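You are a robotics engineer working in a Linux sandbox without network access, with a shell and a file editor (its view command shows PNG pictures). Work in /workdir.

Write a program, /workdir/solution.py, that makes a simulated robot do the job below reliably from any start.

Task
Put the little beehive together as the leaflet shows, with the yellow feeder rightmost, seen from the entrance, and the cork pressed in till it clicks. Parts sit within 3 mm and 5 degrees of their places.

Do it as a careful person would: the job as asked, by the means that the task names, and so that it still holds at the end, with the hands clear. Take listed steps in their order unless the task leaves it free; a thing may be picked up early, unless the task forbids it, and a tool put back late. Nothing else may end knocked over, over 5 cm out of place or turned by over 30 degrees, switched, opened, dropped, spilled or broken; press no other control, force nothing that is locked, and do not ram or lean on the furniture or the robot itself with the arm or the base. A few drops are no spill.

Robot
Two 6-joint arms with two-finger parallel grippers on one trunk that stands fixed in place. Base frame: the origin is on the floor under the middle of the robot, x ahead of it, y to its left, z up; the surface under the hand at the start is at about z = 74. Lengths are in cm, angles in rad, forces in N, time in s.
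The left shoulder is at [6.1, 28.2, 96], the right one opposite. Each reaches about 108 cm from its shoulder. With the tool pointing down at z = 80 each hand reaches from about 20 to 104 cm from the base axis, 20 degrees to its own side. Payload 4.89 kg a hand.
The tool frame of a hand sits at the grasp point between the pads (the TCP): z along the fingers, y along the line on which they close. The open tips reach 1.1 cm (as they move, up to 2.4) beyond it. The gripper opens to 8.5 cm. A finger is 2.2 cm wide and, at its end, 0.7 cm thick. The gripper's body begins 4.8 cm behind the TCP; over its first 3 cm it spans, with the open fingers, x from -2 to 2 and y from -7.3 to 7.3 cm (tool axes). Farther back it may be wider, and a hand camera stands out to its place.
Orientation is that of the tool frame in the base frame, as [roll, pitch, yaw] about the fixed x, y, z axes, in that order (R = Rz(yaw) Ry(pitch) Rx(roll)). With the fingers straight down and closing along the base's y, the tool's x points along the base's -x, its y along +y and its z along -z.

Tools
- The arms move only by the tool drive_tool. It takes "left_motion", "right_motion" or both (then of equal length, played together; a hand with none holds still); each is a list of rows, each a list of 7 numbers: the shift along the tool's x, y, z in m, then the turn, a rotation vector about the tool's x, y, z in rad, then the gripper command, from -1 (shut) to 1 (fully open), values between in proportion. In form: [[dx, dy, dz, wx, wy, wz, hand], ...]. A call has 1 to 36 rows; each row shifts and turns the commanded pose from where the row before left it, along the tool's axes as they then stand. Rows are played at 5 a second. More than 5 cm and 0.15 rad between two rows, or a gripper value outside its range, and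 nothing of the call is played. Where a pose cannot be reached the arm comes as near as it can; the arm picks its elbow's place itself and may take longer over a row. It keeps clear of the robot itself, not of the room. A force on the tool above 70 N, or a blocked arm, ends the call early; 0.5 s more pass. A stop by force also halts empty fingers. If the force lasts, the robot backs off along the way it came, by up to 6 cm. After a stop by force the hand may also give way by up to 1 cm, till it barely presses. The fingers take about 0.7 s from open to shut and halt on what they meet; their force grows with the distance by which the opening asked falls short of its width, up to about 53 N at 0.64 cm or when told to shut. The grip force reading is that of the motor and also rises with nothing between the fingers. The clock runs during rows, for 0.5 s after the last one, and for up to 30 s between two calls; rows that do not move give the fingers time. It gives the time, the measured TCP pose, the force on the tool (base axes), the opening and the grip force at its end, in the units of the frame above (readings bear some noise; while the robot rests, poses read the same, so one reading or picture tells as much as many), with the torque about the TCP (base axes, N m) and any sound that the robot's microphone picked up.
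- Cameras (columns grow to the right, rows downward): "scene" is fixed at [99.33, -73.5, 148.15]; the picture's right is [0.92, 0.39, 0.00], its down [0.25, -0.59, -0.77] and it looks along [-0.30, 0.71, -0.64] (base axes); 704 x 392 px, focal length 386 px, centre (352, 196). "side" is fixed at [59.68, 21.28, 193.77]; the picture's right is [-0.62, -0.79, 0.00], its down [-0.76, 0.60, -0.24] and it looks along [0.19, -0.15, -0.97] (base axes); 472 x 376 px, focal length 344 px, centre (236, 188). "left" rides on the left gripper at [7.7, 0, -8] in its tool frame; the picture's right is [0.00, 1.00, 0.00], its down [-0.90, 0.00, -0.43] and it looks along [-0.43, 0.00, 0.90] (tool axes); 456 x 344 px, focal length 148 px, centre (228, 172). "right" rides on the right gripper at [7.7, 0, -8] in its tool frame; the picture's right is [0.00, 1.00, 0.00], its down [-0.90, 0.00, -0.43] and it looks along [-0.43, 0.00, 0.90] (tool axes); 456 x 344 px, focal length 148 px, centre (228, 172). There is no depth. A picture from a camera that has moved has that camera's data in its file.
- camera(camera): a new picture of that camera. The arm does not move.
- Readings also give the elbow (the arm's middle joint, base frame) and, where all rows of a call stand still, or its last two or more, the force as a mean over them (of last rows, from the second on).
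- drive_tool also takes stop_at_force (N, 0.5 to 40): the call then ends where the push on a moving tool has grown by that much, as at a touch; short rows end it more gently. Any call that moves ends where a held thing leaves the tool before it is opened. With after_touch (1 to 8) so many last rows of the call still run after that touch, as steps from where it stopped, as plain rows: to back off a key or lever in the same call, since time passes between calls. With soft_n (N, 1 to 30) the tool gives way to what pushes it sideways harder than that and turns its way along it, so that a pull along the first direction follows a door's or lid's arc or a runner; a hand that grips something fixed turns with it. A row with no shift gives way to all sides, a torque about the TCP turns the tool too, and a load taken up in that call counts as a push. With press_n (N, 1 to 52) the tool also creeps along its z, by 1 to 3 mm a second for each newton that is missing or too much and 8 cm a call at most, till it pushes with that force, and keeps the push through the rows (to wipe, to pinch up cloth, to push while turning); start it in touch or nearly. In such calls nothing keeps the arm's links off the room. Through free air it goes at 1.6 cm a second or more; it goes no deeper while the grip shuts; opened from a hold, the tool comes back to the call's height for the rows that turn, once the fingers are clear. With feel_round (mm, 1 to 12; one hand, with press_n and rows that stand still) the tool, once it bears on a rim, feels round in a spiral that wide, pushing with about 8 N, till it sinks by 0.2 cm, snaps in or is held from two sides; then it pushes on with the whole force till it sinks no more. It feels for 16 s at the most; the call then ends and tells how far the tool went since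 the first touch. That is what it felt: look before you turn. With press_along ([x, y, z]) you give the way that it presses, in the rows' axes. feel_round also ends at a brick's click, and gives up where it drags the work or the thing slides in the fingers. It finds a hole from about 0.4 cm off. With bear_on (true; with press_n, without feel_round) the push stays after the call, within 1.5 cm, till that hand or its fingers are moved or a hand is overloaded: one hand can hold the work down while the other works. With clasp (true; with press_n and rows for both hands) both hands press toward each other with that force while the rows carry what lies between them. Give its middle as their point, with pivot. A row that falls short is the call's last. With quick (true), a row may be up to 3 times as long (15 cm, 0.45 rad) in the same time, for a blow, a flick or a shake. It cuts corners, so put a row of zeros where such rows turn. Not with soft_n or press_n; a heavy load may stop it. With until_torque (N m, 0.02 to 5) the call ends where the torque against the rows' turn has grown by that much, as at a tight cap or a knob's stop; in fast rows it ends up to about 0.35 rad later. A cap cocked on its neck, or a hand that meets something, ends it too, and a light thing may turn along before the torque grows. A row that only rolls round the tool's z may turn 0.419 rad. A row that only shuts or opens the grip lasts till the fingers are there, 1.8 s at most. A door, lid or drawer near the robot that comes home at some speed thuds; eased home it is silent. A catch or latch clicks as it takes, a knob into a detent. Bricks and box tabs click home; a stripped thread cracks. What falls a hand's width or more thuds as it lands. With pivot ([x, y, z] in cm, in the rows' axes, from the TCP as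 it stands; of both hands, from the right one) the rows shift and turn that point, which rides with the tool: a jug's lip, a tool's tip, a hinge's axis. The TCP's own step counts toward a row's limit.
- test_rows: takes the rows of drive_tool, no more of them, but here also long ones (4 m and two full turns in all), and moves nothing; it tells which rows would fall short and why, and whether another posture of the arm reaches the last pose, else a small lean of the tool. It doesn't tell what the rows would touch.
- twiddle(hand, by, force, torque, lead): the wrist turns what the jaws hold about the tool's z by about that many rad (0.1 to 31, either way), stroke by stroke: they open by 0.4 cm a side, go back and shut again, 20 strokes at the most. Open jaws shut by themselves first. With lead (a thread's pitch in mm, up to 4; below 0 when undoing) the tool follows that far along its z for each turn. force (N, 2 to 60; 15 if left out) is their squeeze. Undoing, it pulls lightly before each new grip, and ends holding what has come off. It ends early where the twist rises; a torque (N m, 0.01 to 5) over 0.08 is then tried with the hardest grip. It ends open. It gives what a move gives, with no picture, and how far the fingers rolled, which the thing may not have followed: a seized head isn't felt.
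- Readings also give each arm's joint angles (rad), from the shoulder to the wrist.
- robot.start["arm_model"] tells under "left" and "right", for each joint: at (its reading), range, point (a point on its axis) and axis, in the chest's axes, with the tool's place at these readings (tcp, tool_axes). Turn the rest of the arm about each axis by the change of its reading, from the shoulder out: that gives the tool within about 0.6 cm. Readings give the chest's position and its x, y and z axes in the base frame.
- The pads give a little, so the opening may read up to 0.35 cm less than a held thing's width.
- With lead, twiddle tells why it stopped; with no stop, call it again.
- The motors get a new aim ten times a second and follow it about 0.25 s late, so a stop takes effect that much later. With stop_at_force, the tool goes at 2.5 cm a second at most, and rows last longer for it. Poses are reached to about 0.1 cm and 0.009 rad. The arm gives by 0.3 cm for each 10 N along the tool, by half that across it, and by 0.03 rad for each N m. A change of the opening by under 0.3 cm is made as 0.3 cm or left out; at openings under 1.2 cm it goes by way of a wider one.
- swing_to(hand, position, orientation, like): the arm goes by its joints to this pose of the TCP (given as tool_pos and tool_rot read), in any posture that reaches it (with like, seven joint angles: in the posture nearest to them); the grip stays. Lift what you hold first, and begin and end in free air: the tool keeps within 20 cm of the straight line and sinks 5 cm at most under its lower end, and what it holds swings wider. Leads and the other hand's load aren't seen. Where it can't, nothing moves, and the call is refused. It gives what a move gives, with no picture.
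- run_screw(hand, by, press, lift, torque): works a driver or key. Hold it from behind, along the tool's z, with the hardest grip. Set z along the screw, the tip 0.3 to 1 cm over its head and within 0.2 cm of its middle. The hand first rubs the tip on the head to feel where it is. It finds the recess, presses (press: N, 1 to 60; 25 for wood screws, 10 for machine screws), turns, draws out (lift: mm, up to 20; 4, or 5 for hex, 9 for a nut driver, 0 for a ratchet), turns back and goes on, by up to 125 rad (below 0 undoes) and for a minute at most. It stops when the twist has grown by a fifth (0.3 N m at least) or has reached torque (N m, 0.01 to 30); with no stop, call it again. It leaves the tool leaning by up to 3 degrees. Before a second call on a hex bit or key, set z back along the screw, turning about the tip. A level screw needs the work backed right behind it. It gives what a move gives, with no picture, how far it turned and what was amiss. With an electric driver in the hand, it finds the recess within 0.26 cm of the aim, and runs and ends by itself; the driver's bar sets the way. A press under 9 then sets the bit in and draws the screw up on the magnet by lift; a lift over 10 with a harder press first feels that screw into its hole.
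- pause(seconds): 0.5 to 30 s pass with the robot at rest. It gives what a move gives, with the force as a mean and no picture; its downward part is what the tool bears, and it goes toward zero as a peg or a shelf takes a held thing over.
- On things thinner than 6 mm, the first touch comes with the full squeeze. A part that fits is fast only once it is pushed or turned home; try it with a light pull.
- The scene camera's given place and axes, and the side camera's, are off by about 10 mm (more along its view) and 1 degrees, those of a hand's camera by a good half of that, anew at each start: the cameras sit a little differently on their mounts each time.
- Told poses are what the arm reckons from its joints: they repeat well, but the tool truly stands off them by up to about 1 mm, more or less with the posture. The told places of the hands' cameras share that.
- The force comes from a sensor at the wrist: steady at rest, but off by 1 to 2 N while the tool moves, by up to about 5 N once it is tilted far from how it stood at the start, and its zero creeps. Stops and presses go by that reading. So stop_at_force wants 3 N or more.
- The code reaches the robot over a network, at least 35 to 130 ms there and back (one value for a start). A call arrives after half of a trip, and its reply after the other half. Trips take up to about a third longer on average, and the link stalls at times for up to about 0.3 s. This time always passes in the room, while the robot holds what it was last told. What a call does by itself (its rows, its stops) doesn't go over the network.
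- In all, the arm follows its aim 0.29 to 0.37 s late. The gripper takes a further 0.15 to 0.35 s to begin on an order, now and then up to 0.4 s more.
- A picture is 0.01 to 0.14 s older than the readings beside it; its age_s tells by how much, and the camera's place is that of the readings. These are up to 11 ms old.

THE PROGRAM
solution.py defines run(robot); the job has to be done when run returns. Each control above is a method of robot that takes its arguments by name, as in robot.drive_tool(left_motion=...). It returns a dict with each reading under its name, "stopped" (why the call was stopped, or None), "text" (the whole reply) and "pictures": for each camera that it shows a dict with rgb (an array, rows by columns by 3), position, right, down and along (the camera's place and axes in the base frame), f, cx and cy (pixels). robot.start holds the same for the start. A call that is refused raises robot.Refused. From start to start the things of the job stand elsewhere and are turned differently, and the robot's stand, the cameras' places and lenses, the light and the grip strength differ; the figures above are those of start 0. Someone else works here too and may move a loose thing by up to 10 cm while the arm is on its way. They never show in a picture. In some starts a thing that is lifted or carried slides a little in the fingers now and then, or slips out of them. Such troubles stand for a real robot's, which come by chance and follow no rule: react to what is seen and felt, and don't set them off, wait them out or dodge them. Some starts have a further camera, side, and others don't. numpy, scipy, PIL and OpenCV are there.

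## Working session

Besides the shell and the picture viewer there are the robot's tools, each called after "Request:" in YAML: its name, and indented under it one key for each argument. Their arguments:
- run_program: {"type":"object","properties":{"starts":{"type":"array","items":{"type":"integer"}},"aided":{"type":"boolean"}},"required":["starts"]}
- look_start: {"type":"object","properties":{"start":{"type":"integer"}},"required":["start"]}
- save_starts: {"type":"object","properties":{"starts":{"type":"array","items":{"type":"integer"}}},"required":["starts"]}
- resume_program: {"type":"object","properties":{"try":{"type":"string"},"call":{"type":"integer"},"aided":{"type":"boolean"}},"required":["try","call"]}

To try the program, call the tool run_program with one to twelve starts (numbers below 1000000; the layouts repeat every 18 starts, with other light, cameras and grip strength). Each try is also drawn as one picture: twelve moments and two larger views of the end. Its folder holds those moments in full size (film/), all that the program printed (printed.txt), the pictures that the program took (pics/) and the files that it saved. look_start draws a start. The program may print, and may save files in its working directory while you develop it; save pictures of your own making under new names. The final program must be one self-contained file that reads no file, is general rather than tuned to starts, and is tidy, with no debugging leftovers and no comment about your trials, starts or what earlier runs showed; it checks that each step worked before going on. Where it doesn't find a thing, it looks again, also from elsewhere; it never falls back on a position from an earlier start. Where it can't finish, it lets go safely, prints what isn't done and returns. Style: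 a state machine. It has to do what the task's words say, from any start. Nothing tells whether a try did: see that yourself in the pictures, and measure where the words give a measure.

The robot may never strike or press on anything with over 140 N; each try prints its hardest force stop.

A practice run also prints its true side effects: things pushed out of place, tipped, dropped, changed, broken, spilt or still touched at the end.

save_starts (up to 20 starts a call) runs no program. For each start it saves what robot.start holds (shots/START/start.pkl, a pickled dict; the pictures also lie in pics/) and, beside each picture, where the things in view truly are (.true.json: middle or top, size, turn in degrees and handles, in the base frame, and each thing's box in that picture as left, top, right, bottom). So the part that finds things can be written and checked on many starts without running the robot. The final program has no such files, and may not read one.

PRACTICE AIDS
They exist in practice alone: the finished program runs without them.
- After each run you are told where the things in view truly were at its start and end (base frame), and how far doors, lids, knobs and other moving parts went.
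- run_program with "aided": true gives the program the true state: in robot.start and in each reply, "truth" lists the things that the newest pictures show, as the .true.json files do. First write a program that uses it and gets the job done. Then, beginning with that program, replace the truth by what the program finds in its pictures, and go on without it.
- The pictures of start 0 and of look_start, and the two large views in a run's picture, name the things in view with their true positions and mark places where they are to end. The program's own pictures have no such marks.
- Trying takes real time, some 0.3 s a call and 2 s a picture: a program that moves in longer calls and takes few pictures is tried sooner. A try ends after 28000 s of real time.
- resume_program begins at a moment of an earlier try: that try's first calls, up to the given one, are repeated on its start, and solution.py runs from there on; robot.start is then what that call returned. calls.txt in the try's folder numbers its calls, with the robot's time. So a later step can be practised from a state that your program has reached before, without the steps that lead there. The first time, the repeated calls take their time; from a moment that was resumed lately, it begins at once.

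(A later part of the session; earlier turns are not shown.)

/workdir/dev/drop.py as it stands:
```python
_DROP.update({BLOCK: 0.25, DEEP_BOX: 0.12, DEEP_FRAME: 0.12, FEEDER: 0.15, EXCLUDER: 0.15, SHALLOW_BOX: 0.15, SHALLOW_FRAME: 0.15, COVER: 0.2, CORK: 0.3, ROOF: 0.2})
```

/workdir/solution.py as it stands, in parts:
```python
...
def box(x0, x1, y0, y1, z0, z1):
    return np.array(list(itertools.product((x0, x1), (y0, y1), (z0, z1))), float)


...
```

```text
truly, at the end (base frame, cm): hive floor middle [83.5, 0.0, 75.9], turned -90.0 degrees; entrance block middle [78.7, 0.0, 76.2], turned -90.0 degrees; deep hive box middle [85.0, 0.1, 83.0], turned -90.0 degrees; deep frame middle [85.0, -1.6, 83.1], turned -90.0 degrees; deep frame middle [85.0, 5.4, 83.1], turned -90.0 degrees; deep frame middle [84.9, 1.9, 83.1], turned -90.0 degrees; frame feeder middle [84.9, -5.1, 83.1], turned -90.0 degrees; queen excluder middle [85.0, 0.0, 89.8], turned -90.0 degrees; shallow hive box middle [85.0, 0.0, 94.9], turned 90.0 degrees; shallow frame middle [85.0, -1.7, 95.0], turned -90.0 degrees; shallow frame middle [85.0, 5.3, 95.0], turned -90.0 degrees; shallow frame middle [85.0, -5.2, 95.0], turned 90.0 degrees; shallow frame middle [85.0, 1.8, 95.0], turned 90.0 degrees; inner cover middle [85.0, 0.1, 100.1], turned -90.0 degrees; hive roof middle [85.0, 0.0, 103.7], turned -90.0 degrees; cork bung middle [85.0, 0.1, 99.9], turned 3.0 degrees
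#58 DROP deep box in carry at [86.6, 10.97, 91.15]
#60 carry TROUBLE Trouble('the left arm fell short of its pose')
#64 set_down TROUBLE Trouble('something is in the way of the deep box')
#65 recover TROUBLE Trouble('the deep box left the fingers')
#74 found deep box [100.4  36.   80. ] up [-0. -0.  1.] err [0.06 0.04 0.16] yaw -0.1 tilt 0.3/0
#117 DROP deep frame in carry at [84.73, 10.16, 102.52]
#119 carry TROUBLE Trouble('the deep frame left the fingers')
#128 found deep frame [85.6 10.  79. ] up [-0.01  0.    1.  ] err [0.11 0.01 0.09] yaw 0.0 tilt 0.7/0
#172 drag deep frame to [77. 10. 74.] up [-0.  0.  1.] cost 4
#187 found deep frame [76.8  9.7 79. ] up [-0.02 -0.01  1.  ] err [0.13 0.01 0.12] yaw 0.4 tilt 1.1/1
#409 grasp TROUBLE Trouble("the cork wasn't between the fingers")
The hive is built.
calls 463 real 1704

start 166: the program ran to its end; ended at 1643 s after 722 calls; force stops 0; side effects: none; picture: runs/039_start166/film.png
truly, at the start (base frame, cm): hive floor middle [97.9, -2.5, 75.9], turned -24.0 degrees; entrance block middle [72.2, 6.9, 75.0], turned -155.0 degrees; deep hive box middle [102.8, 42.7, 79.8], turned 118.0 degrees; deep frame middle [65.8, 37.5, 80.5], turned 7.0 degrees; deep frame middle [74.3, 38.5, 80.5], turned 7.0 degrees; deep frame middle [78.6, 39.0, 80.5], turned 7.0 degrees; frame feeder middle [70.1, 38.0, 80.5], turned 7.0 degrees; queen excluder middle [71.0, 18.5, 75.5], turned 0.0 degrees; shallow hive box middle [98.1, -40.2, 78.2], turned 151.0 degrees; shallow frame middle [66.5, -36.3, 78.9], turned -3.0 degrees; shallow frame middle [70.8, -36.6, 78.9], turned -3.0 degrees; shallow frame middle [93.0, -20.7, 77.3], turned -32.0 degrees; shallow frame middle [79.4, -37.1, 78.9], turned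 -3.0 degrees; inner cover middle [93.8, 20.4, 75.5], turned 1.0 degrees; hive roof middle [72.6, -18.6, 76.7], turned -1.0 degrees; cork bung middle [79.2, -4.9, 75.1], turned 135.0 degrees
truly, at the end (base frame, cm): hive floor middle [79.4, 0.0, 75.9], turned 91.0 degrees; entrance block middle [84.3, 0.1, 76.2], turned -89.0 degrees; deep hive box middle [78.0, 0.1, 83.0], turned 91.0 degrees; deep frame middle [78.1, -5.1, 83.1], turned -90.0 degrees; deep frame middle [77.9, 1.9, 83.1], turned 91.0 degrees; deep frame middle [78.0, -1.6, 83.1], turned -89.0 degrees; frame feeder middle [78.0, 5.4, 83.1], turned -89.0 degrees; queen excluder middle [78.1, 0.2, 89.8], turned -90.0 degrees; shallow hive box middle [78.2, 0.3, 94.9], turned -90.0 degrees; shallow frame middle [78.1, 2.0, 95.0], turned 90.0 degrees; shallow frame middle [78.1, 5.5, 95.0], turned -89.0 degrees; shallow frame middle [78.3, -4.9, 95.0], turned 90.0 degrees; inner cover middle [78.1, 0.4, 100.1], turned 90.0 degrees; hive roof middle [78.2, 0.5, 103.7], turned -90.0 degrees; cork bung middle [78.1, 0.4, 99.9], turned 121.0 degrees; tall frame holder middle [72.2, 38.2, 79.6], turned 7.0 degrees
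#153 DROP deep frame in grasp at [78.47, 39.52, 97.62]
#155 grasp TROUBLE Trouble('the deep frame left the fingers')
#164 found deep frame [78.7 39.1 80.4] up [ 0.03 -0.01  1.  ] err [ 0.1   0.11 -0.12] yaw 0.3 tilt 1.6/0
#196 carry TROUBLE Trouble('the deep frame left the fingers')
#234 found deep frame [69.4 21.1 76.6] up [ 0.98  0.18 -0.03] err [-0.2   0.15 -0.36] yaw -88.2 tilt 91.9/92
#234 turn deep frame to [86. 37. 79.] up [0.  1.  0.1] cost 13
#253 turn deep frame to [92. 38. 74.] up [0. 0. 1.] cost 5
#374 DROP shallow frame in carry at [89.67, -16.5, 96.45]
#376 carry TROUBLE Trouble('the shallow frame left the fingers')
#391 found shallow frame [ 71.  -36.5  79. ] up [-0. -0.  1.] err [0.15 0.13 0.1 ] yaw -0.6 tilt 0.3/0
#523 found shallow frame [ 89.8 -16.5  77.5] up [ 0.   -0.01  1.  ] err [0.2  0.07 0.21] yaw 0.1 tilt 0.4/0
#551 grasp TROUBLE Trouble("the inner cover wasn't between the fingers")
#587 DROP cork in grasp at [63.77, 0.38, 88.88]
#589 grasp TROUBLE Trouble('the cork left the fingers')
#599 found cork [66.9 -0.3 75.4] up [-0.21 -0.89  0.41] err [ 0.52  0.09 -0.11] yaw -6.9 tilt 65.6/90
#599 turn cork to [ 92. -34.  74.] up [0. 0. 1.] cost 3
#607 grasp TROUBLE Trouble("the fingers didn't shut on the cork")
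#609 turn cork to [ 88. -46.  74.] up [0. 0. 1.] cost 4
#612 turn cork to [ 88. -46.  74.] up [0. 0. 1.] cost 4
#625 carry TROUBLE Trouble('the cork left the fingers')
#635 found cork [ 86.5 -45.7  75.2] up [ 0.02  0.06 -1.  ] err [0.13 0.09 0.16] yaw 24.1 tilt 176.4/180
#635 turn cork to [ 92. -33.  75.] up [-1.   0.   0.1] cost 13
#653 turn cork to [ 96. -30.  74.] up [0. 0. 1.] cost 5
The hive is built.
calls 722 real 3328

start 167: the program ran to its end; ended at 924 s after 543 calls; force stops 0; side effects: none; picture: runs/039_start167/film.png
truly, at the start (base frame, cm): hive floor middle [86.7, -9.6, 75.9], turned -95.0 degrees; entrance block middle [104.1, -3.5, 75.0], turned -30.0 degrees; deep hive box middle [101.5, 34.5, 79.8], turned -160.0 degrees; deep frame middle [68.0, 24.5, 80.5], turned 9.0 degrees; deep frame middle [76.5, 25.9, 80.5], turned 9.0 degrees; deep frame middle [80.8, 26.6, 80.5], turned 9.0 degrees; frame feeder middle [72.3, 25.2, 80.5], turned 9.0 degrees; queen excluder middle [73.3, 9.0, 75.5], turned 0.0 degrees; shallow hive box middle [93.3, -57.1, 78.2], turned 168.0 degrees; shallow frame middle [63.7, -46.2, 78.4], turned -155.0 degrees; shallow frame middle [72.2, -55.8, 77.3], turned 97.0 degrees; shallow frame middle [76.7, -45.2, 78.1], turned -90.0 degrees; shallow frame middle [92.6, -30.9, 77.3], turned 56.0 degrees; inner cover middle [98.4, 10.1, 75.5], turned -6.0 degrees; hive roof middle [75.9, -29.1, 76.7], turned 1.0 degrees; cork bung middle [69.4, -11.5, 75.1], turned -72.0 degrees
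truly, at the end (base frame, cm): hive floor middle [72.2, -9.5, 75.9], turned 0.0 degrees; entrance block middle [72.1, -14.5, 76.2], turned 0.0 degrees; deep hive box middle [72.2, -8.0, 83.0], turned -180.0 degrees; deep frame middle [67.0, -8.1, 83.1], turned 0.0 degrees; deep frame middle [70.5, -8.0, 83.1], turned 0.0 degrees; deep frame middle [74.0, -8.0, 83.1], turned 0.0 degrees; frame feeder middle [77.5, -8.0, 83.1], turned 0.0 degrees; queen excluder middle [72.2, -8.0, 89.8], turned 1.0 degrees; shallow hive box middle [72.2, -8.0, 94.9], turned -179.0 degrees; shallow frame middle [66.9, -8.1, 95.0], turned -180.0 degrees; shallow frame middle [77.4, -8.1, 95.0], turned -179.0 degrees; shallow frame middle [73.8, -8.1, 95.0], turned 1.0 degrees; shallow frame middle [70.5, -8.0, 95.0], turned 1.0 degrees; inner cover middle [72.2, -8.0, 100.1], turned 1.0 degrees; hive roof middle [72.2, -8.0, 103.7], turned 1.0 degrees; cork bung middle [72.2, -8.0, 99.9], turned -115.0 degrees
#33 found cork [ 69.2 -17.7  75. ] up [-0.  0.  1.] err [ 0.05 -0.06 -0.06] yaw 69.5 tilt 0.0/0
#159 seat TROUBLE Trouble("the entrance block doesn't go into its place")
The hive is built.
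calls 543 real 1271

start 168: the program ran to its end; ended at 1530 s after 634 calls; force stops 0; side effects: none; picture: runs/039_start168/film.png
truly, at the start (base frame, cm): hive floor middle [83.1, 0.1, 75.9], turned 13.0 degrees; entrance block middle [67.1, 6.3, 75.0], turned -163.0 degrees; deep hive box middle [101.4, 40.8, 79.8], turned -175.0 degrees; deep frame middle [71.4, 42.3, 80.5], turned -29.0 degrees; deep frame middle [79.0, 38.1, 80.5], turned -29.0 degrees; deep frame middle [82.7, 36.1, 80.5], turned -29.0 degrees; frame feeder middle [75.2, 40.2, 80.5], turned -29.0 degrees; queen excluder middle [72.2, 19.8, 75.5], turned 1.0 degrees; shallow hive box middle [98.1, -42.9, 78.2], turned -12.0 degrees; shallow frame middle [68.8, -39.1, 78.9], turned -10.0 degrees; shallow frame middle [63.2, -40.7, 77.3], turned -179.0 degrees; shallow frame middle [97.3, -21.5, 77.3], turned 140.0 degrees; shallow frame middle [81.5, -41.3, 78.9], turned -10.0 degrees; inner cover middle [100.1, 20.3, 75.5], turned -10.0 degrees; hive roof middle [73.6, -22.9, 76.7], turned -1.0 degrees; cork bung middle [67.8, 0.7, 75.1], turned -124.0 degrees
truly, at the end (base frame, cm): hive floor middle [79.5, -0.4, 75.9], turned 75.0 degrees; entrance block middle [84.1, -1.6, 76.2], turned -105.0 degrees; deep hive box middle [77.9, -0.1, 83.0], turned 75.0 degrees; deep frame middle [76.5, -5.1, 83.1], turned -105.0 degrees; deep frame middle [77.4, -1.8, 83.1], turned -105.0 degrees; deep frame middle [78.4, 1.6, 83.1], turned 75.0 degrees; frame feeder middle [79.3, 4.9, 83.1], turned -105.0 degrees; queen excluder middle [77.9, 0.0, 89.8], turned 75.0 degrees; shallow hive box middle [77.9, 0.1, 94.9], turned 75.0 degrees; shallow frame middle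 [76.6, -5.1, 95.0], turned 75.0 degrees; shallow frame middle [77.4, -1.7, 95.0], turned -105.0 degrees; shallow frame middle [79.3, 5.1, 95.0], turned 76.0 degrees; shallow frame middle [78.3, 1.8, 95.0], turned 76.0 degrees; inner cover middle [77.9, 0.1, 100.1], turned 75.0 degrees; hive roof middle [77.9, 0.0, 103.7], turned -105.0 degrees; cork bung middle [77.9, 0.1, 99.9], turned -116.0 degrees
#155 DROP deep frame in carry at [82.14, 24.65, 99.94]
#157 carry TROUBLE Trouble('the deep frame left the fingers')
#165 found deep frame [86.  17.3 77.7] up [-1.   -0.01  0.03] err [-0.03 -0.07 -0.2 ] yaw -25.3 tilt 88.1/89
#165 drag deep frame to [78. 22. 78.] up [-1. -0.  0.] cost 17
#180 found deep frame [84.4 19.3 76.5] up [ 0.97  0.1  -0.24] err [-0.05  0.   -0.16] yaw -26.2 tilt 104.1/105
#180 drag deep frame to [80. 25. 78.] up [ 1.   0.1 -0.2] cost 20
#196 found deep frame [84.5 21.9 76.4] up [ 0.96  0.06 -0.26] err [-0.06 -0.   -0.06] yaw -17.6 tilt 105.2/106
#196 drag deep frame to [82. 27. 78.] up [ 1.   0.1 -0.3] cost 25
#218 found deep frame [84.8 22.7 76.2] up [ 0.95 -0.   -0.31] err [ 0.01  0.06 -0.2 ] yaw 0.3 tilt 107.9/108
#218 drag deep frame to [82. 27. 78.] up [ 1.  -0.  -0.3] cost 28
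#234 found deep frame [85.1 23.  74.7] up [-1.   -0.   -0.01] err [-0.    0.03 -0.23] yaw -0.1 tilt 90.5/89
#234 drag deep frame to [80. 14. 75.] up [-1. -0. -0.] cost 28
#249 found deep frame [85.2 14.2 74.7] up [1.   0.   0.03] err [ 0.07  0.01 -0.19] yaw -0.7 tilt 88.1/89
#249 drag deep frame to [82. 10. 75.] up [1. 0. 0.] cost 36
#264 found deep frame [86.1 12.6 74.7] up [1.   0.01 0.01] err [ 0.01  0.03 -0.17] yaw -0.2 tilt 89.2/89
#264 drag deep frame to [84. 10. 75.] up [1. 0. 0.] cost 31
#279 found deep frame [87.6 11.5 74.7] up [1.   0.01 0.  ] err [ 0.    0.03 -0.24] yaw -1.1 tilt 89.9/89
#279 drag deep frame to [79. 14. 75.] up [1. 0. 0.] cost 39
#294 found deep frame [84.7 12.7 74.8] up [-1.   -0.    0.03] err [-0.   -0.01 -0.14] yaw -0.1 tilt 88.4/89
#294 drag deep frame to [77. 11. 75.] up [-1. -0.  0.] cost 27
#310 found deep frame [84.6 12.5 74.8] up [ 1.   -0.    0.02] err [-0.01  0.05 -0.09] yaw -0.1 tilt 88.8/89
#310 turn deep frame to [102.  46.  79.] up [ 0.  -1.   0.1] cost 12
#328 turn deep frame to [96. 46. 74.] up [0. 0. 1.] cost 5
#598 grasp TROUBLE Trouble('the roof left the fingers')
#607 found roof [ 73.3 -22.9  76.7] up [0. 0. 1.] err [-0.07  0.03  0.02] yaw 0.0 tilt 0.2/0
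The hive is built.
calls 634 real 3247

start 169: the program ran to its end; ended at 955 s after 485 calls; force stops 0; side effects: none; picture: runs/039_start169/film.png
truly, at the start (base frame, cm): hive floor middle [82.5, 6.4, 75.9], turned -90.0 degrees; entrance block middle [64.9, 8.5, 75.0], turned -65.0 degrees; deep hive box middle [94.8, 43.0, 79.8], turned 7.0 degrees; deep frame middle [66.5, 44.3, 80.5], turned 5.0 degrees; deep frame middle [75.1, 45.1, 80.5], turned 5.0 degrees; deep frame middle [79.4, 45.5, 80.5], turned 5.0 degrees; frame feeder middle [70.8, 44.7, 80.5], turned 5.0 degrees; queen excluder middle [74.0, 26.1, 75.5], turned -1.0 degrees; shallow hive box middle [95.3, -12.5, 78.2], turned -174.0 degrees; shallow frame middle [85.2, -29.0, 77.3], turned -29.0 degrees; shallow frame middle [93.7, -39.9, 77.3], turned 102.0 degrees; shallow frame middle [73.3, -28.1, 78.1], turned -82.0 degrees; shallow frame middle [94.7, -28.8, 77.3], turned 42.0 degrees; inner cover middle [105.6, 19.0, 75.5], turned 64.0 degrees; hive roof middle [74.5, -14.5, 76.7], turned 0.0 degrees; cork bung middle [68.0, -3.3, 75.1], turned -167.0 degrees
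truly, at the end (base frame, cm): hive floor middle [82.5, 6.4, 75.9], turned -90.0 degrees; entrance block middle [77.6, 6.3, 76.2], turned -91.0 degrees; deep hive box middle [84.1, 6.3, 83.0], turned -90.0 degrees; deep frame middle [84.1, 11.4, 83.1], turned -90.0 degrees; deep frame middle [84.1, 4.5, 83.1], turned -91.0 degrees; deep frame middle [84.1, 8.0, 83.1], turned -90.0 degrees; frame feeder middle [84.1, 1.0, 83.1], turned -90.0 degrees; queen excluder middle [84.1, 6.3, 89.8], turned -90.0 degrees; shallow hive box middle [84.1, 6.3, 94.9], turned -90.0 degrees; shallow frame middle [84.1, 4.7, 95.0], turned -90.0 degrees; shallow frame middle [84.0, 8.1, 95.0], turned 90.0 degrees; shallow frame middle [84.0, 1.1, 95.0], turned 90.0 degrees; shallow frame middle [84.1, 11.6, 95.0], turned 90.0 degrees; inner cover middle [84.1, 6.3, 100.1], turned 90.0 degrees; hive roof middle [84.1, 6.3, 103.7], turned 90.0 degrees; cork bung middle [84.1, 6.3, 99.9], turned -168.0 degrees
#166 DROP feeder in grasp at [70.86, 44.23, 97.27]
#168 grasp TROUBLE Trouble('the feeder left the fingers')
#177 found feeder [70.8 44.7 80.5] up [ 0.   -0.01  1.  ] err [-0.01 -0.04  0.04] yaw 0.2 tilt 0.5/0
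#209 DROP queen excluder in carry at [77.72, 12.67, 94.48]
#211 carry TROUBLE Trouble('the left arm fell short of its pose')
#212 carry TROUBLE Trouble('the queen excluder left the fingers')
#221 found queen excluder [93.1 44.3 75.4] up [ 0.01 -0.    1.  ] err [-0.02 -0.01 -0.06] yaw -0.2 tilt 0.4/0
#357 grasp TROUBLE Trouble("the shallow frame wasn't between the fingers")
#447 DROP roof in carry at [67.46, -15.61, 99.82]
#449 carry TROUBLE Trouble('the roof left the fingers')
#457 found roof [ 66.2 -14.9  76.6] up [-0.  0.  1.] err [ 0.03  0.02 -0.12] yaw 0.2 tilt 0.3/0
The hive is built.
calls 485 real 1761

start 170: the program ran to its end; ended at 4187 s after 1224 calls; force stops 0; side effects: none; picture: runs/039_start170/film.png
truly, at the start (base frame, cm): hive floor middle [81.4, -5.6, 75.9], turned -89.0 degrees; entrance block middle [67.2, -1.9, 75.0], turned -54.0 degrees; deep hive box middle [95.6, 37.4, 79.8], turned 145.0 degrees; deep frame middle [65.7, 29.2, 80.5], turned 3.0 degrees; deep frame middle [74.2, 29.7, 80.5], turned 3.0 degrees; deep frame middle [78.5, 30.0, 80.5], turned 3.0 degrees; frame feeder middle [70.0, 29.5, 80.5], turned 3.0 degrees; queen excluder middle [77.0, 13.0, 75.5], turned 6.0 degrees; shallow hive box middle [97.1, -45.7, 78.2], turned 111.0 degrees; shallow frame middle [70.4, -41.2, 78.9], turned -1.0 degrees; shallow frame middle [74.7, -41.3, 78.9], turned -1.0 degrees; shallow frame middle [79.0, -41.3, 78.9], turned -1.0 degrees; shallow frame middle [83.3, -41.4, 78.9], turned -1.0 degrees; inner cover middle [107.3, 9.7, 75.5], turned -56.0 degrees; hive roof middle [73.6, -24.1, 76.7], turned 2.0 degrees; cork bung middle [67.7, -11.7, 75.1], turned -30.0 degrees
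truly, at the end (base frame, cm): hive floor middle [81.4, -5.6, 75.9], turned -89.0 degrees; entrance block middle [76.5, -5.7, 76.2], turned -89.0 degrees; deep hive box middle [82.8, -5.6, 83.0], turned 91.0 degrees; deep frame middle [82.7, -7.5, 83.1], turned -89.0 degrees; deep frame middle [82.6, -0.5, 83.1], turned -89.0 degrees; deep frame middle [82.8, -4.0, 83.1], turned 91.0 degrees; frame feeder middle [83.0, -10.9, 83.1], turned -89.0 degrees; queen excluder middle [82.7, -5.6, 89.8], turned 91.0 degrees; shallow hive box middle [82.6, -5.7, 94.9], turned 91.0 degrees; shallow frame middle [82.4, -0.4, 95.0], turned 91.0 degrees; shallow frame middle [82.7, -7.4, 95.0], turned 91.0 degrees; shallow frame middle [82.5, -3.9, 95.0], turned 92.0 degrees; shallow frame middle [83.1, -9.1, 90.7], turned 85.0 degrees; inner cover middle [107.3, 9.7, 75.5], turned -56.0 degrees; hive roof middle [73.6, -24.1, 76.7], turned 2.0 degrees; cork bung middle [67.7, -11.7, 75.1], turned -30.0 degrees
_down TROUBLE Trouble('something is in the way of the shallow box')
#237 found shallow box [ 98.3 -30.5  78.2] up [-0. -0.  1.] err [-0.06 -0.06 -0.04] yaw -0.0 tilt 0.1/0
#298 DROP shallow frame in carry at [82.34, -11.72, 109.01]
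#300 carry TROUBLE Trouble('the shallow frame left the fingers')
#333 found shallow frame [ 81.3 -16.1  93.3] up [ 0.87  0.38 -0.32] err [-1.85 -4.62 -5.35] yaw -69.6 tilt 108.7/21
#429 seat TROUBLE Trouble("the shallow frame doesn't go into its place")
#519 seat TROUBLE Trouble("the shallow frame doesn't go into its place")
#571 drag shallow frame to [ 74. -31.  94.] up [ 0.9  0.4 -0.3] cost 22
#616 found shallow frame [ 81.2 -13.8  91.9] up [-0.87  0.47 -0.18] err [-1.87 -4.71  1.24] yaw -74.1 tilt 100.6/76
#616 turn shallow frame to [ 93. -49.  79.] up [0.  1.  0.2] cost 10
#639 found shallow frame [ 80.  -15.4  92.8] up [0.87 0.48 0.14] err [-3.07 -6.27  2.14] yaw 53.3 tilt 82.0/76
#639 turn shallow frame to [ 92. -55.  79.] up [0.  1.  0.2] cost 8
#668 found shallow frame [ 81.  -15.9  93.1] up [-0.87 -0.36 -0.35] err [-2.1  -6.76  2.45] yaw -65.8 tilt 110.3/76
#668 drag shallow frame to [ 79. -36.  94.] up [-0.9 -0.4 -0.3] cost 22
#703 found shallow frame [ 81.2 -15.3  92.6] up [-0.93  0.36  0.04] err [-1.91 -6.17  1.85] yaw -57.0 tilt 87.8/76
#703 turn shallow frame to [76. 15. 79.] up [0.  1.  0.2] cost 7
#734 found shallow frame [ 80.2 -15.7  93.1] up [-0.87 -0.25  0.43] err [-2.93 -6.61  2.36] yaw 23.3 tilt 64.3/76
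#734 turn shallow frame to [78. 12. 79.] up [ 0.  -1.   0.2] cost 10
#840 found shallow frame [ 79.6 -16.3  93.8] up [ 0.23 -0.11  0.97] err [-3.55 -7.24  3.06] yaw -2.4 tilt 14.9/76
#866 found shallow frame [ 79.8 -16.   97. ] up [-0.   -0.03  1.  ] err [-2.87 -8.55  2.03] yaw -32.8 tilt 1.5/0
#976 found shallow frame [ 81.7 -13.6  88.9] up [ 0.27 -0.09  0.96] err [-1.36 -4.51 -1.83] yaw -2.7 tilt 16.3/76
#1025 found shallow frame [ 80.6 -17.7  94.2] up [-0.87  0.31  0.39] err [-2.5  -8.6   3.54] yaw -16.7 tilt 67.1/76
#1025 turn shallow frame to [92. 24. 79.] up [ 0.  -1.   0.2] cost 12
#1124 found shallow frame [108.7 -29.3  78.2] up [ 0.59 -0.01 -0.8 ] err [ 25.56 -20.18 -12.54] yaw -83.8 tilt 143.6/76
#1124 turn shallow frame to [65.  9. 79.] up [0.  1.  0.2] cost 12
#1222 found shallow frame [112.7 -36.1  73.1] up [ 0.66  0.03 -0.75] err [ 29.56 -26.97 -17.63] yaw 88.4 tilt 139.0/76
Not done (no grasp and no way were found for the next part): shallow frame, inner cover, cork, roof
calls 1224 real 5592
```

```bash
cd /workdir
grep -c "leant" runs/039_*/trace.txt | grep -v ":0"; grep -E "^== " runs/039_start164/trace.txt | head -5 | cut -c1-260; echo; grep -n "TRUE_UP" -A6 runs/039_start166/trace.txt | cut -c1-200; grep -E "^      hive" runs/039_start166/trace.txt | cut -c1-130 | awk 'NR<4 || NR%3==0'; grep -n "^def rests" -A14 src/e_parts.py; grep -n "class Pinch" -A22 src/e_parts.py; grep -nE "^(BLOCK|ROOF) = " -A7 src/e_parts.py
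```

```text
== entrance block at [63.17 -1.1  74.    0.01 -0.01 91.2 ] left lean 0 cant 0 pinch [0.   0.   0.75] w1.2 open 3.0/3.0 cost 0.0 -> hive [85.25  4.83 75.28  0.14 -0.18 84.09] attempt 1
== entrance block at [ 82.38   6.22  75.86 -76.43  60.76 -60.7 ] left lean 90 cant 0 pinch [2.6  0.1  0.97] w1.95 open 3.55/3.55 cost 11.6 -> table [ 94.25  31.06  74.6  -89.44 -11.77  11.77] attempt 3
== entrance block at [ 94.21  31.04  74.62 -89.44 -11.67  11.49] left lean 90 cant 0 pinch [-1.2   0.1   0.97] w1.95 open 3.55/3.55 cost 10.5 -> table [ 94.25  31.06  74.6  -89.44 -11.77  11.77] attempt 4
== entrance block at [ 94.3   30.96  74.59 -89.55 -10.96  11.84] left lean 90 cant 0 pinch [-2.6   0.45  0.97] w1.95 open 3.55/3.55 cost 15.6 -> table [ 94.25  31.06  74.6  -89.44 -11.77  11.77] attempt 5
== entrance block at [ 94.16  30.96  74.85 -90.23 -10.46  13.05] left lean 90 cant 0 pinch [-2.6   0.45  0.97] w1.95 open 3.55/3.55 cost 20.6 -> table [ 94.25  31.06  74.6  -89.44 -11.77  11.77] attempt 6

2865:TRUE_UP #715 real 3318
2866-    #716 t1633 r rows 2  [77.86, 0.64, 107.86] w 3.63 g 0.0 F [-0.5, 0.4, -0.9] T [-0.01, -0.09, 0.0]
2867-    #717 t1635 r rows 8 {'stop_at_force': 8} [77.91, 0.67, 110.86] w 3.63 g 0.0 F [-0.2, 0.4, -0.9] T [0.0, -0.07, -0.02]
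2868-CHECK #717 real 3323
2869-    #719 t1637 r rows 5  [77.92, -5.34, 112.88] w 3.63 g 0.1 F [-0.1, 0.8, -0.9] T [-0.07, -0.03, -0.02]
2870-      fit #720 n2 match 0.82 3 moved [ 0.13  0.01 -0.04  0.    0.44  0.22]
2871-      fit #720 n2 match 0.82 12 moved [ 0.13  0.01 -0.05  0.    0.47  0.22]
      hive [77.84  0.18 73.91  0.04 -0.   90.58] err [ 0.04  0.19 -0.09] yaw -0.4 tilt 0.0/0
      hive [77.83  0.18 74.    0.05  0.   90.64] err [ 0.03  0.19 -0.01] yaw -0.4 tilt 0.0/0
      hive [77.93  0.28 73.92  0.   -0.   90.6 ] err [ 0.03  0.18 -0.03] yaw -0.4 tilt 0.0/0
      hive [77.94  0.09 73.88 -0.06 -0.01 90.57] err [ 0.03  0.09 -0.07] yaw -0.4 tilt 0.1/0
      hive [77.99  0.26 73.93 -0.08 -0.05 90.65] err [ 0.07  0.16 -0.02] yaw -0.3 tilt 0.1/0
      hive [78.25  0.28 74.2   0.11 -0.11 90.51] err [0.15 0.13 0.25] yaw -0.5 tilt 0.1/0
      hive [78.23  0.47 73.92 -0.   -0.01 90.39] err [ 0.03  0.17 -0.03] yaw -0.6 tilt 0.0/0
      hive [78.3   0.65 74.2  -0.01 -0.   90.07] err [0.2  0.26 0.2 ] yaw -0.9 tilt 0.0/0
201:def rests(kind):
202-    """How a part lies on the plane z = 0: upright, on each of its four sides, and upside down."""
203-    points, poses = kind.model.points, [np.eye(4)]
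204-    faces = ConvexHull(points - kind.model.middle).equations
205-    for down in ((1, 0, 0), (-1, 0, 0), (0, 1, 0), (0, -1, 0), UP):
206-        normal = faces[np.argmin(faces[:, :3] @ down / faces[:, 3]), :3]
207-        pose = turn(*Rotation.align_vectors(-UP, normal)[0].as_rotvec()) @ shift(*-kind.model.middle)
208-        poses.append(shift(z=-carried(pose, points)[:, 2].min()) @ pose)
209-    return poses
210-
211-
212-def hive_steps():
213-    """The leaflet's steps after the floor: each part's kind and its place in the floor's frame."""
214-    steps, level = [(BLOCK, shift(0, -6.4, 1.2))], 3.8 - SPIGOT
215-    for tier, frames in ((DEEP_BOX, [DEEP_FRAME] * 3 + [FEEDER]), (EXCLUDER, []),
95:class Pinch:
96-    """A place where the fingers can take a part."""
97-    tips: np.ndarray    # the pose between their tips: they close along its x, and its z points toward the wrist
98-    width: float
99-    openings: tuple     # for going down over it, the preferred one first
100-    drawback: float = 0.0
101-    leans: tuple = tuple(np.radians(np.arange(-50, 51, 10)))    # about the line on which they close
102-
103-
104-def turning_pinches(height, pinches):
105-    """These pinches at a slant, from above and from below: they give a fallen part a quarter turn."""
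106-    return [Pinch(flip @ pinch.tips, pinch.width, pinch.openings, 2.0, (-np.pi / 4, np.pi / 4))
107-            for pinch in pinches for flip in (np.eye(4), shift(z=height) @ turn(x=np.pi))]
108-
109-
110-def wall_pinches(height, depth, long_wall=1.2):
111-    ends = [Pinch(shift(side * 8.2, y, height - depth), 1.2, (3.0, 2.0), abs(y) / 5)
112-            for side in (-1, 1) for y in (-3.3, 0, 3.3)]
113-    return ends + [Pinch(upright(x, side * (7 - long_wall / 2), height - depth, np.pi / 2), long_wall,
114-                         (long_wall + 1.8, long_wall + 0.8), abs(x) / 5 + 0.7 * (long_wall - 1.2))
115-                   for side in (-1, 1) for x in (-3.5, 0, 3.5)]
116-
117-
179:BLOCK = Kind("entrance block", Model(red=[box(-3.5, 3.5, -0.6, 0.6, 0.7, 1.95)]
180-                                     + mirrored(box(1.2, 3.5, -0.6, 0.6, 0, 0.7), x=True)), block_pinches())
181-DEEP_BOX = Kind("deep box", box_model(11.6, "blue"), box_pinches(11.6))
182-DEEP_FRAME = Kind("deep frame", frame_model(9.8, "cedar", "brood"), frame_pinches(9.8), levels=FRAME_LEVELS)
183-FEEDER = Kind("feeder", feeder_model(), frame_pinches(9.8), levels=FRAME_LEVELS)
184-EXCLUDER = Kind("queen excluder", Model(pine=lining(3.0) + cladding(3.0), wire=[box(-7.6, 7.6, -5.8, 5.8, 0.2, 0.58)]),
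185-                wall_pinches(3.0, 2.0))
186-SHALLOW_BOX = Kind("shallow box", box_model(8.4, "white"), box_pinches(8.4))
--
191:ROOF = Kind("roof", roof_model(), [Pinch(shift(0, y, 3.9), 1.8, (3.6,), abs(y) / 4) for y in (-3, 0, 3)])
192-DEEP_RACK = Kind("deep rack", rack_model(10.2), loaded=rack_model(10.2, bar="cedar", comb="brood"))
193-SHALLOW_RACK = Kind("shallow rack", rack_model(7.0), loaded=rack_model(7.0, bar="pine", comb="honey"))
194-RACK_OF = {DEEP_FRAME: DEEP_RACK, FEEDER: DEEP_RACK, SHALLOW_FRAME: SHALLOW_RACK}
195-TIERS = (FLOOR, DEEP_BOX, EXCLUDER, SHALLOW_BOX, COVER, ROOF)
196-INVENTORY = {ROOF: 1, DEEP_BOX: 1, SHALLOW_BOX: 1, EXCLUDER: 1, COVER: 1, FLOOR: 1, DEEP_RACK: 1,
197-             SHALLOW_RACK: 1, DEEP_FRAME: 3, FEEDER: 1, SHALLOW_FRAME: 4, BLOCK: 1, CORK: 1}
198-
```

```bash
cd /workdir && ls && wc -l src/*.py && cat build.sh
```

```text
build.sh
dev
pics
runs
shots
solution.py
src
src_old
start0
tr.sh
    93 src/a_head.py
   120 src/b_solids.py
    46 src/c_gripper.py
   241 src/d_view.py
   227 src/e_parts.py
   439 src/f_search.py
   146 src/g_arm.py
   331 src/h_plan.py
   201 src/i_hand.py
   536 src/j_machine.py
  2380 total
#!/bin/sh
# ./build.sh [final|drop]
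cd /workdir; cat src/[a-z]_*.py > solution.py
[ "$1" = final ] || cat dev/debug.py >> solution.py
[ "$1" = drop ] && cat dev/drop.py >> solution.py
python3 -c "import solution" && rm -rf __pycache__ && wc -l solution.py
```

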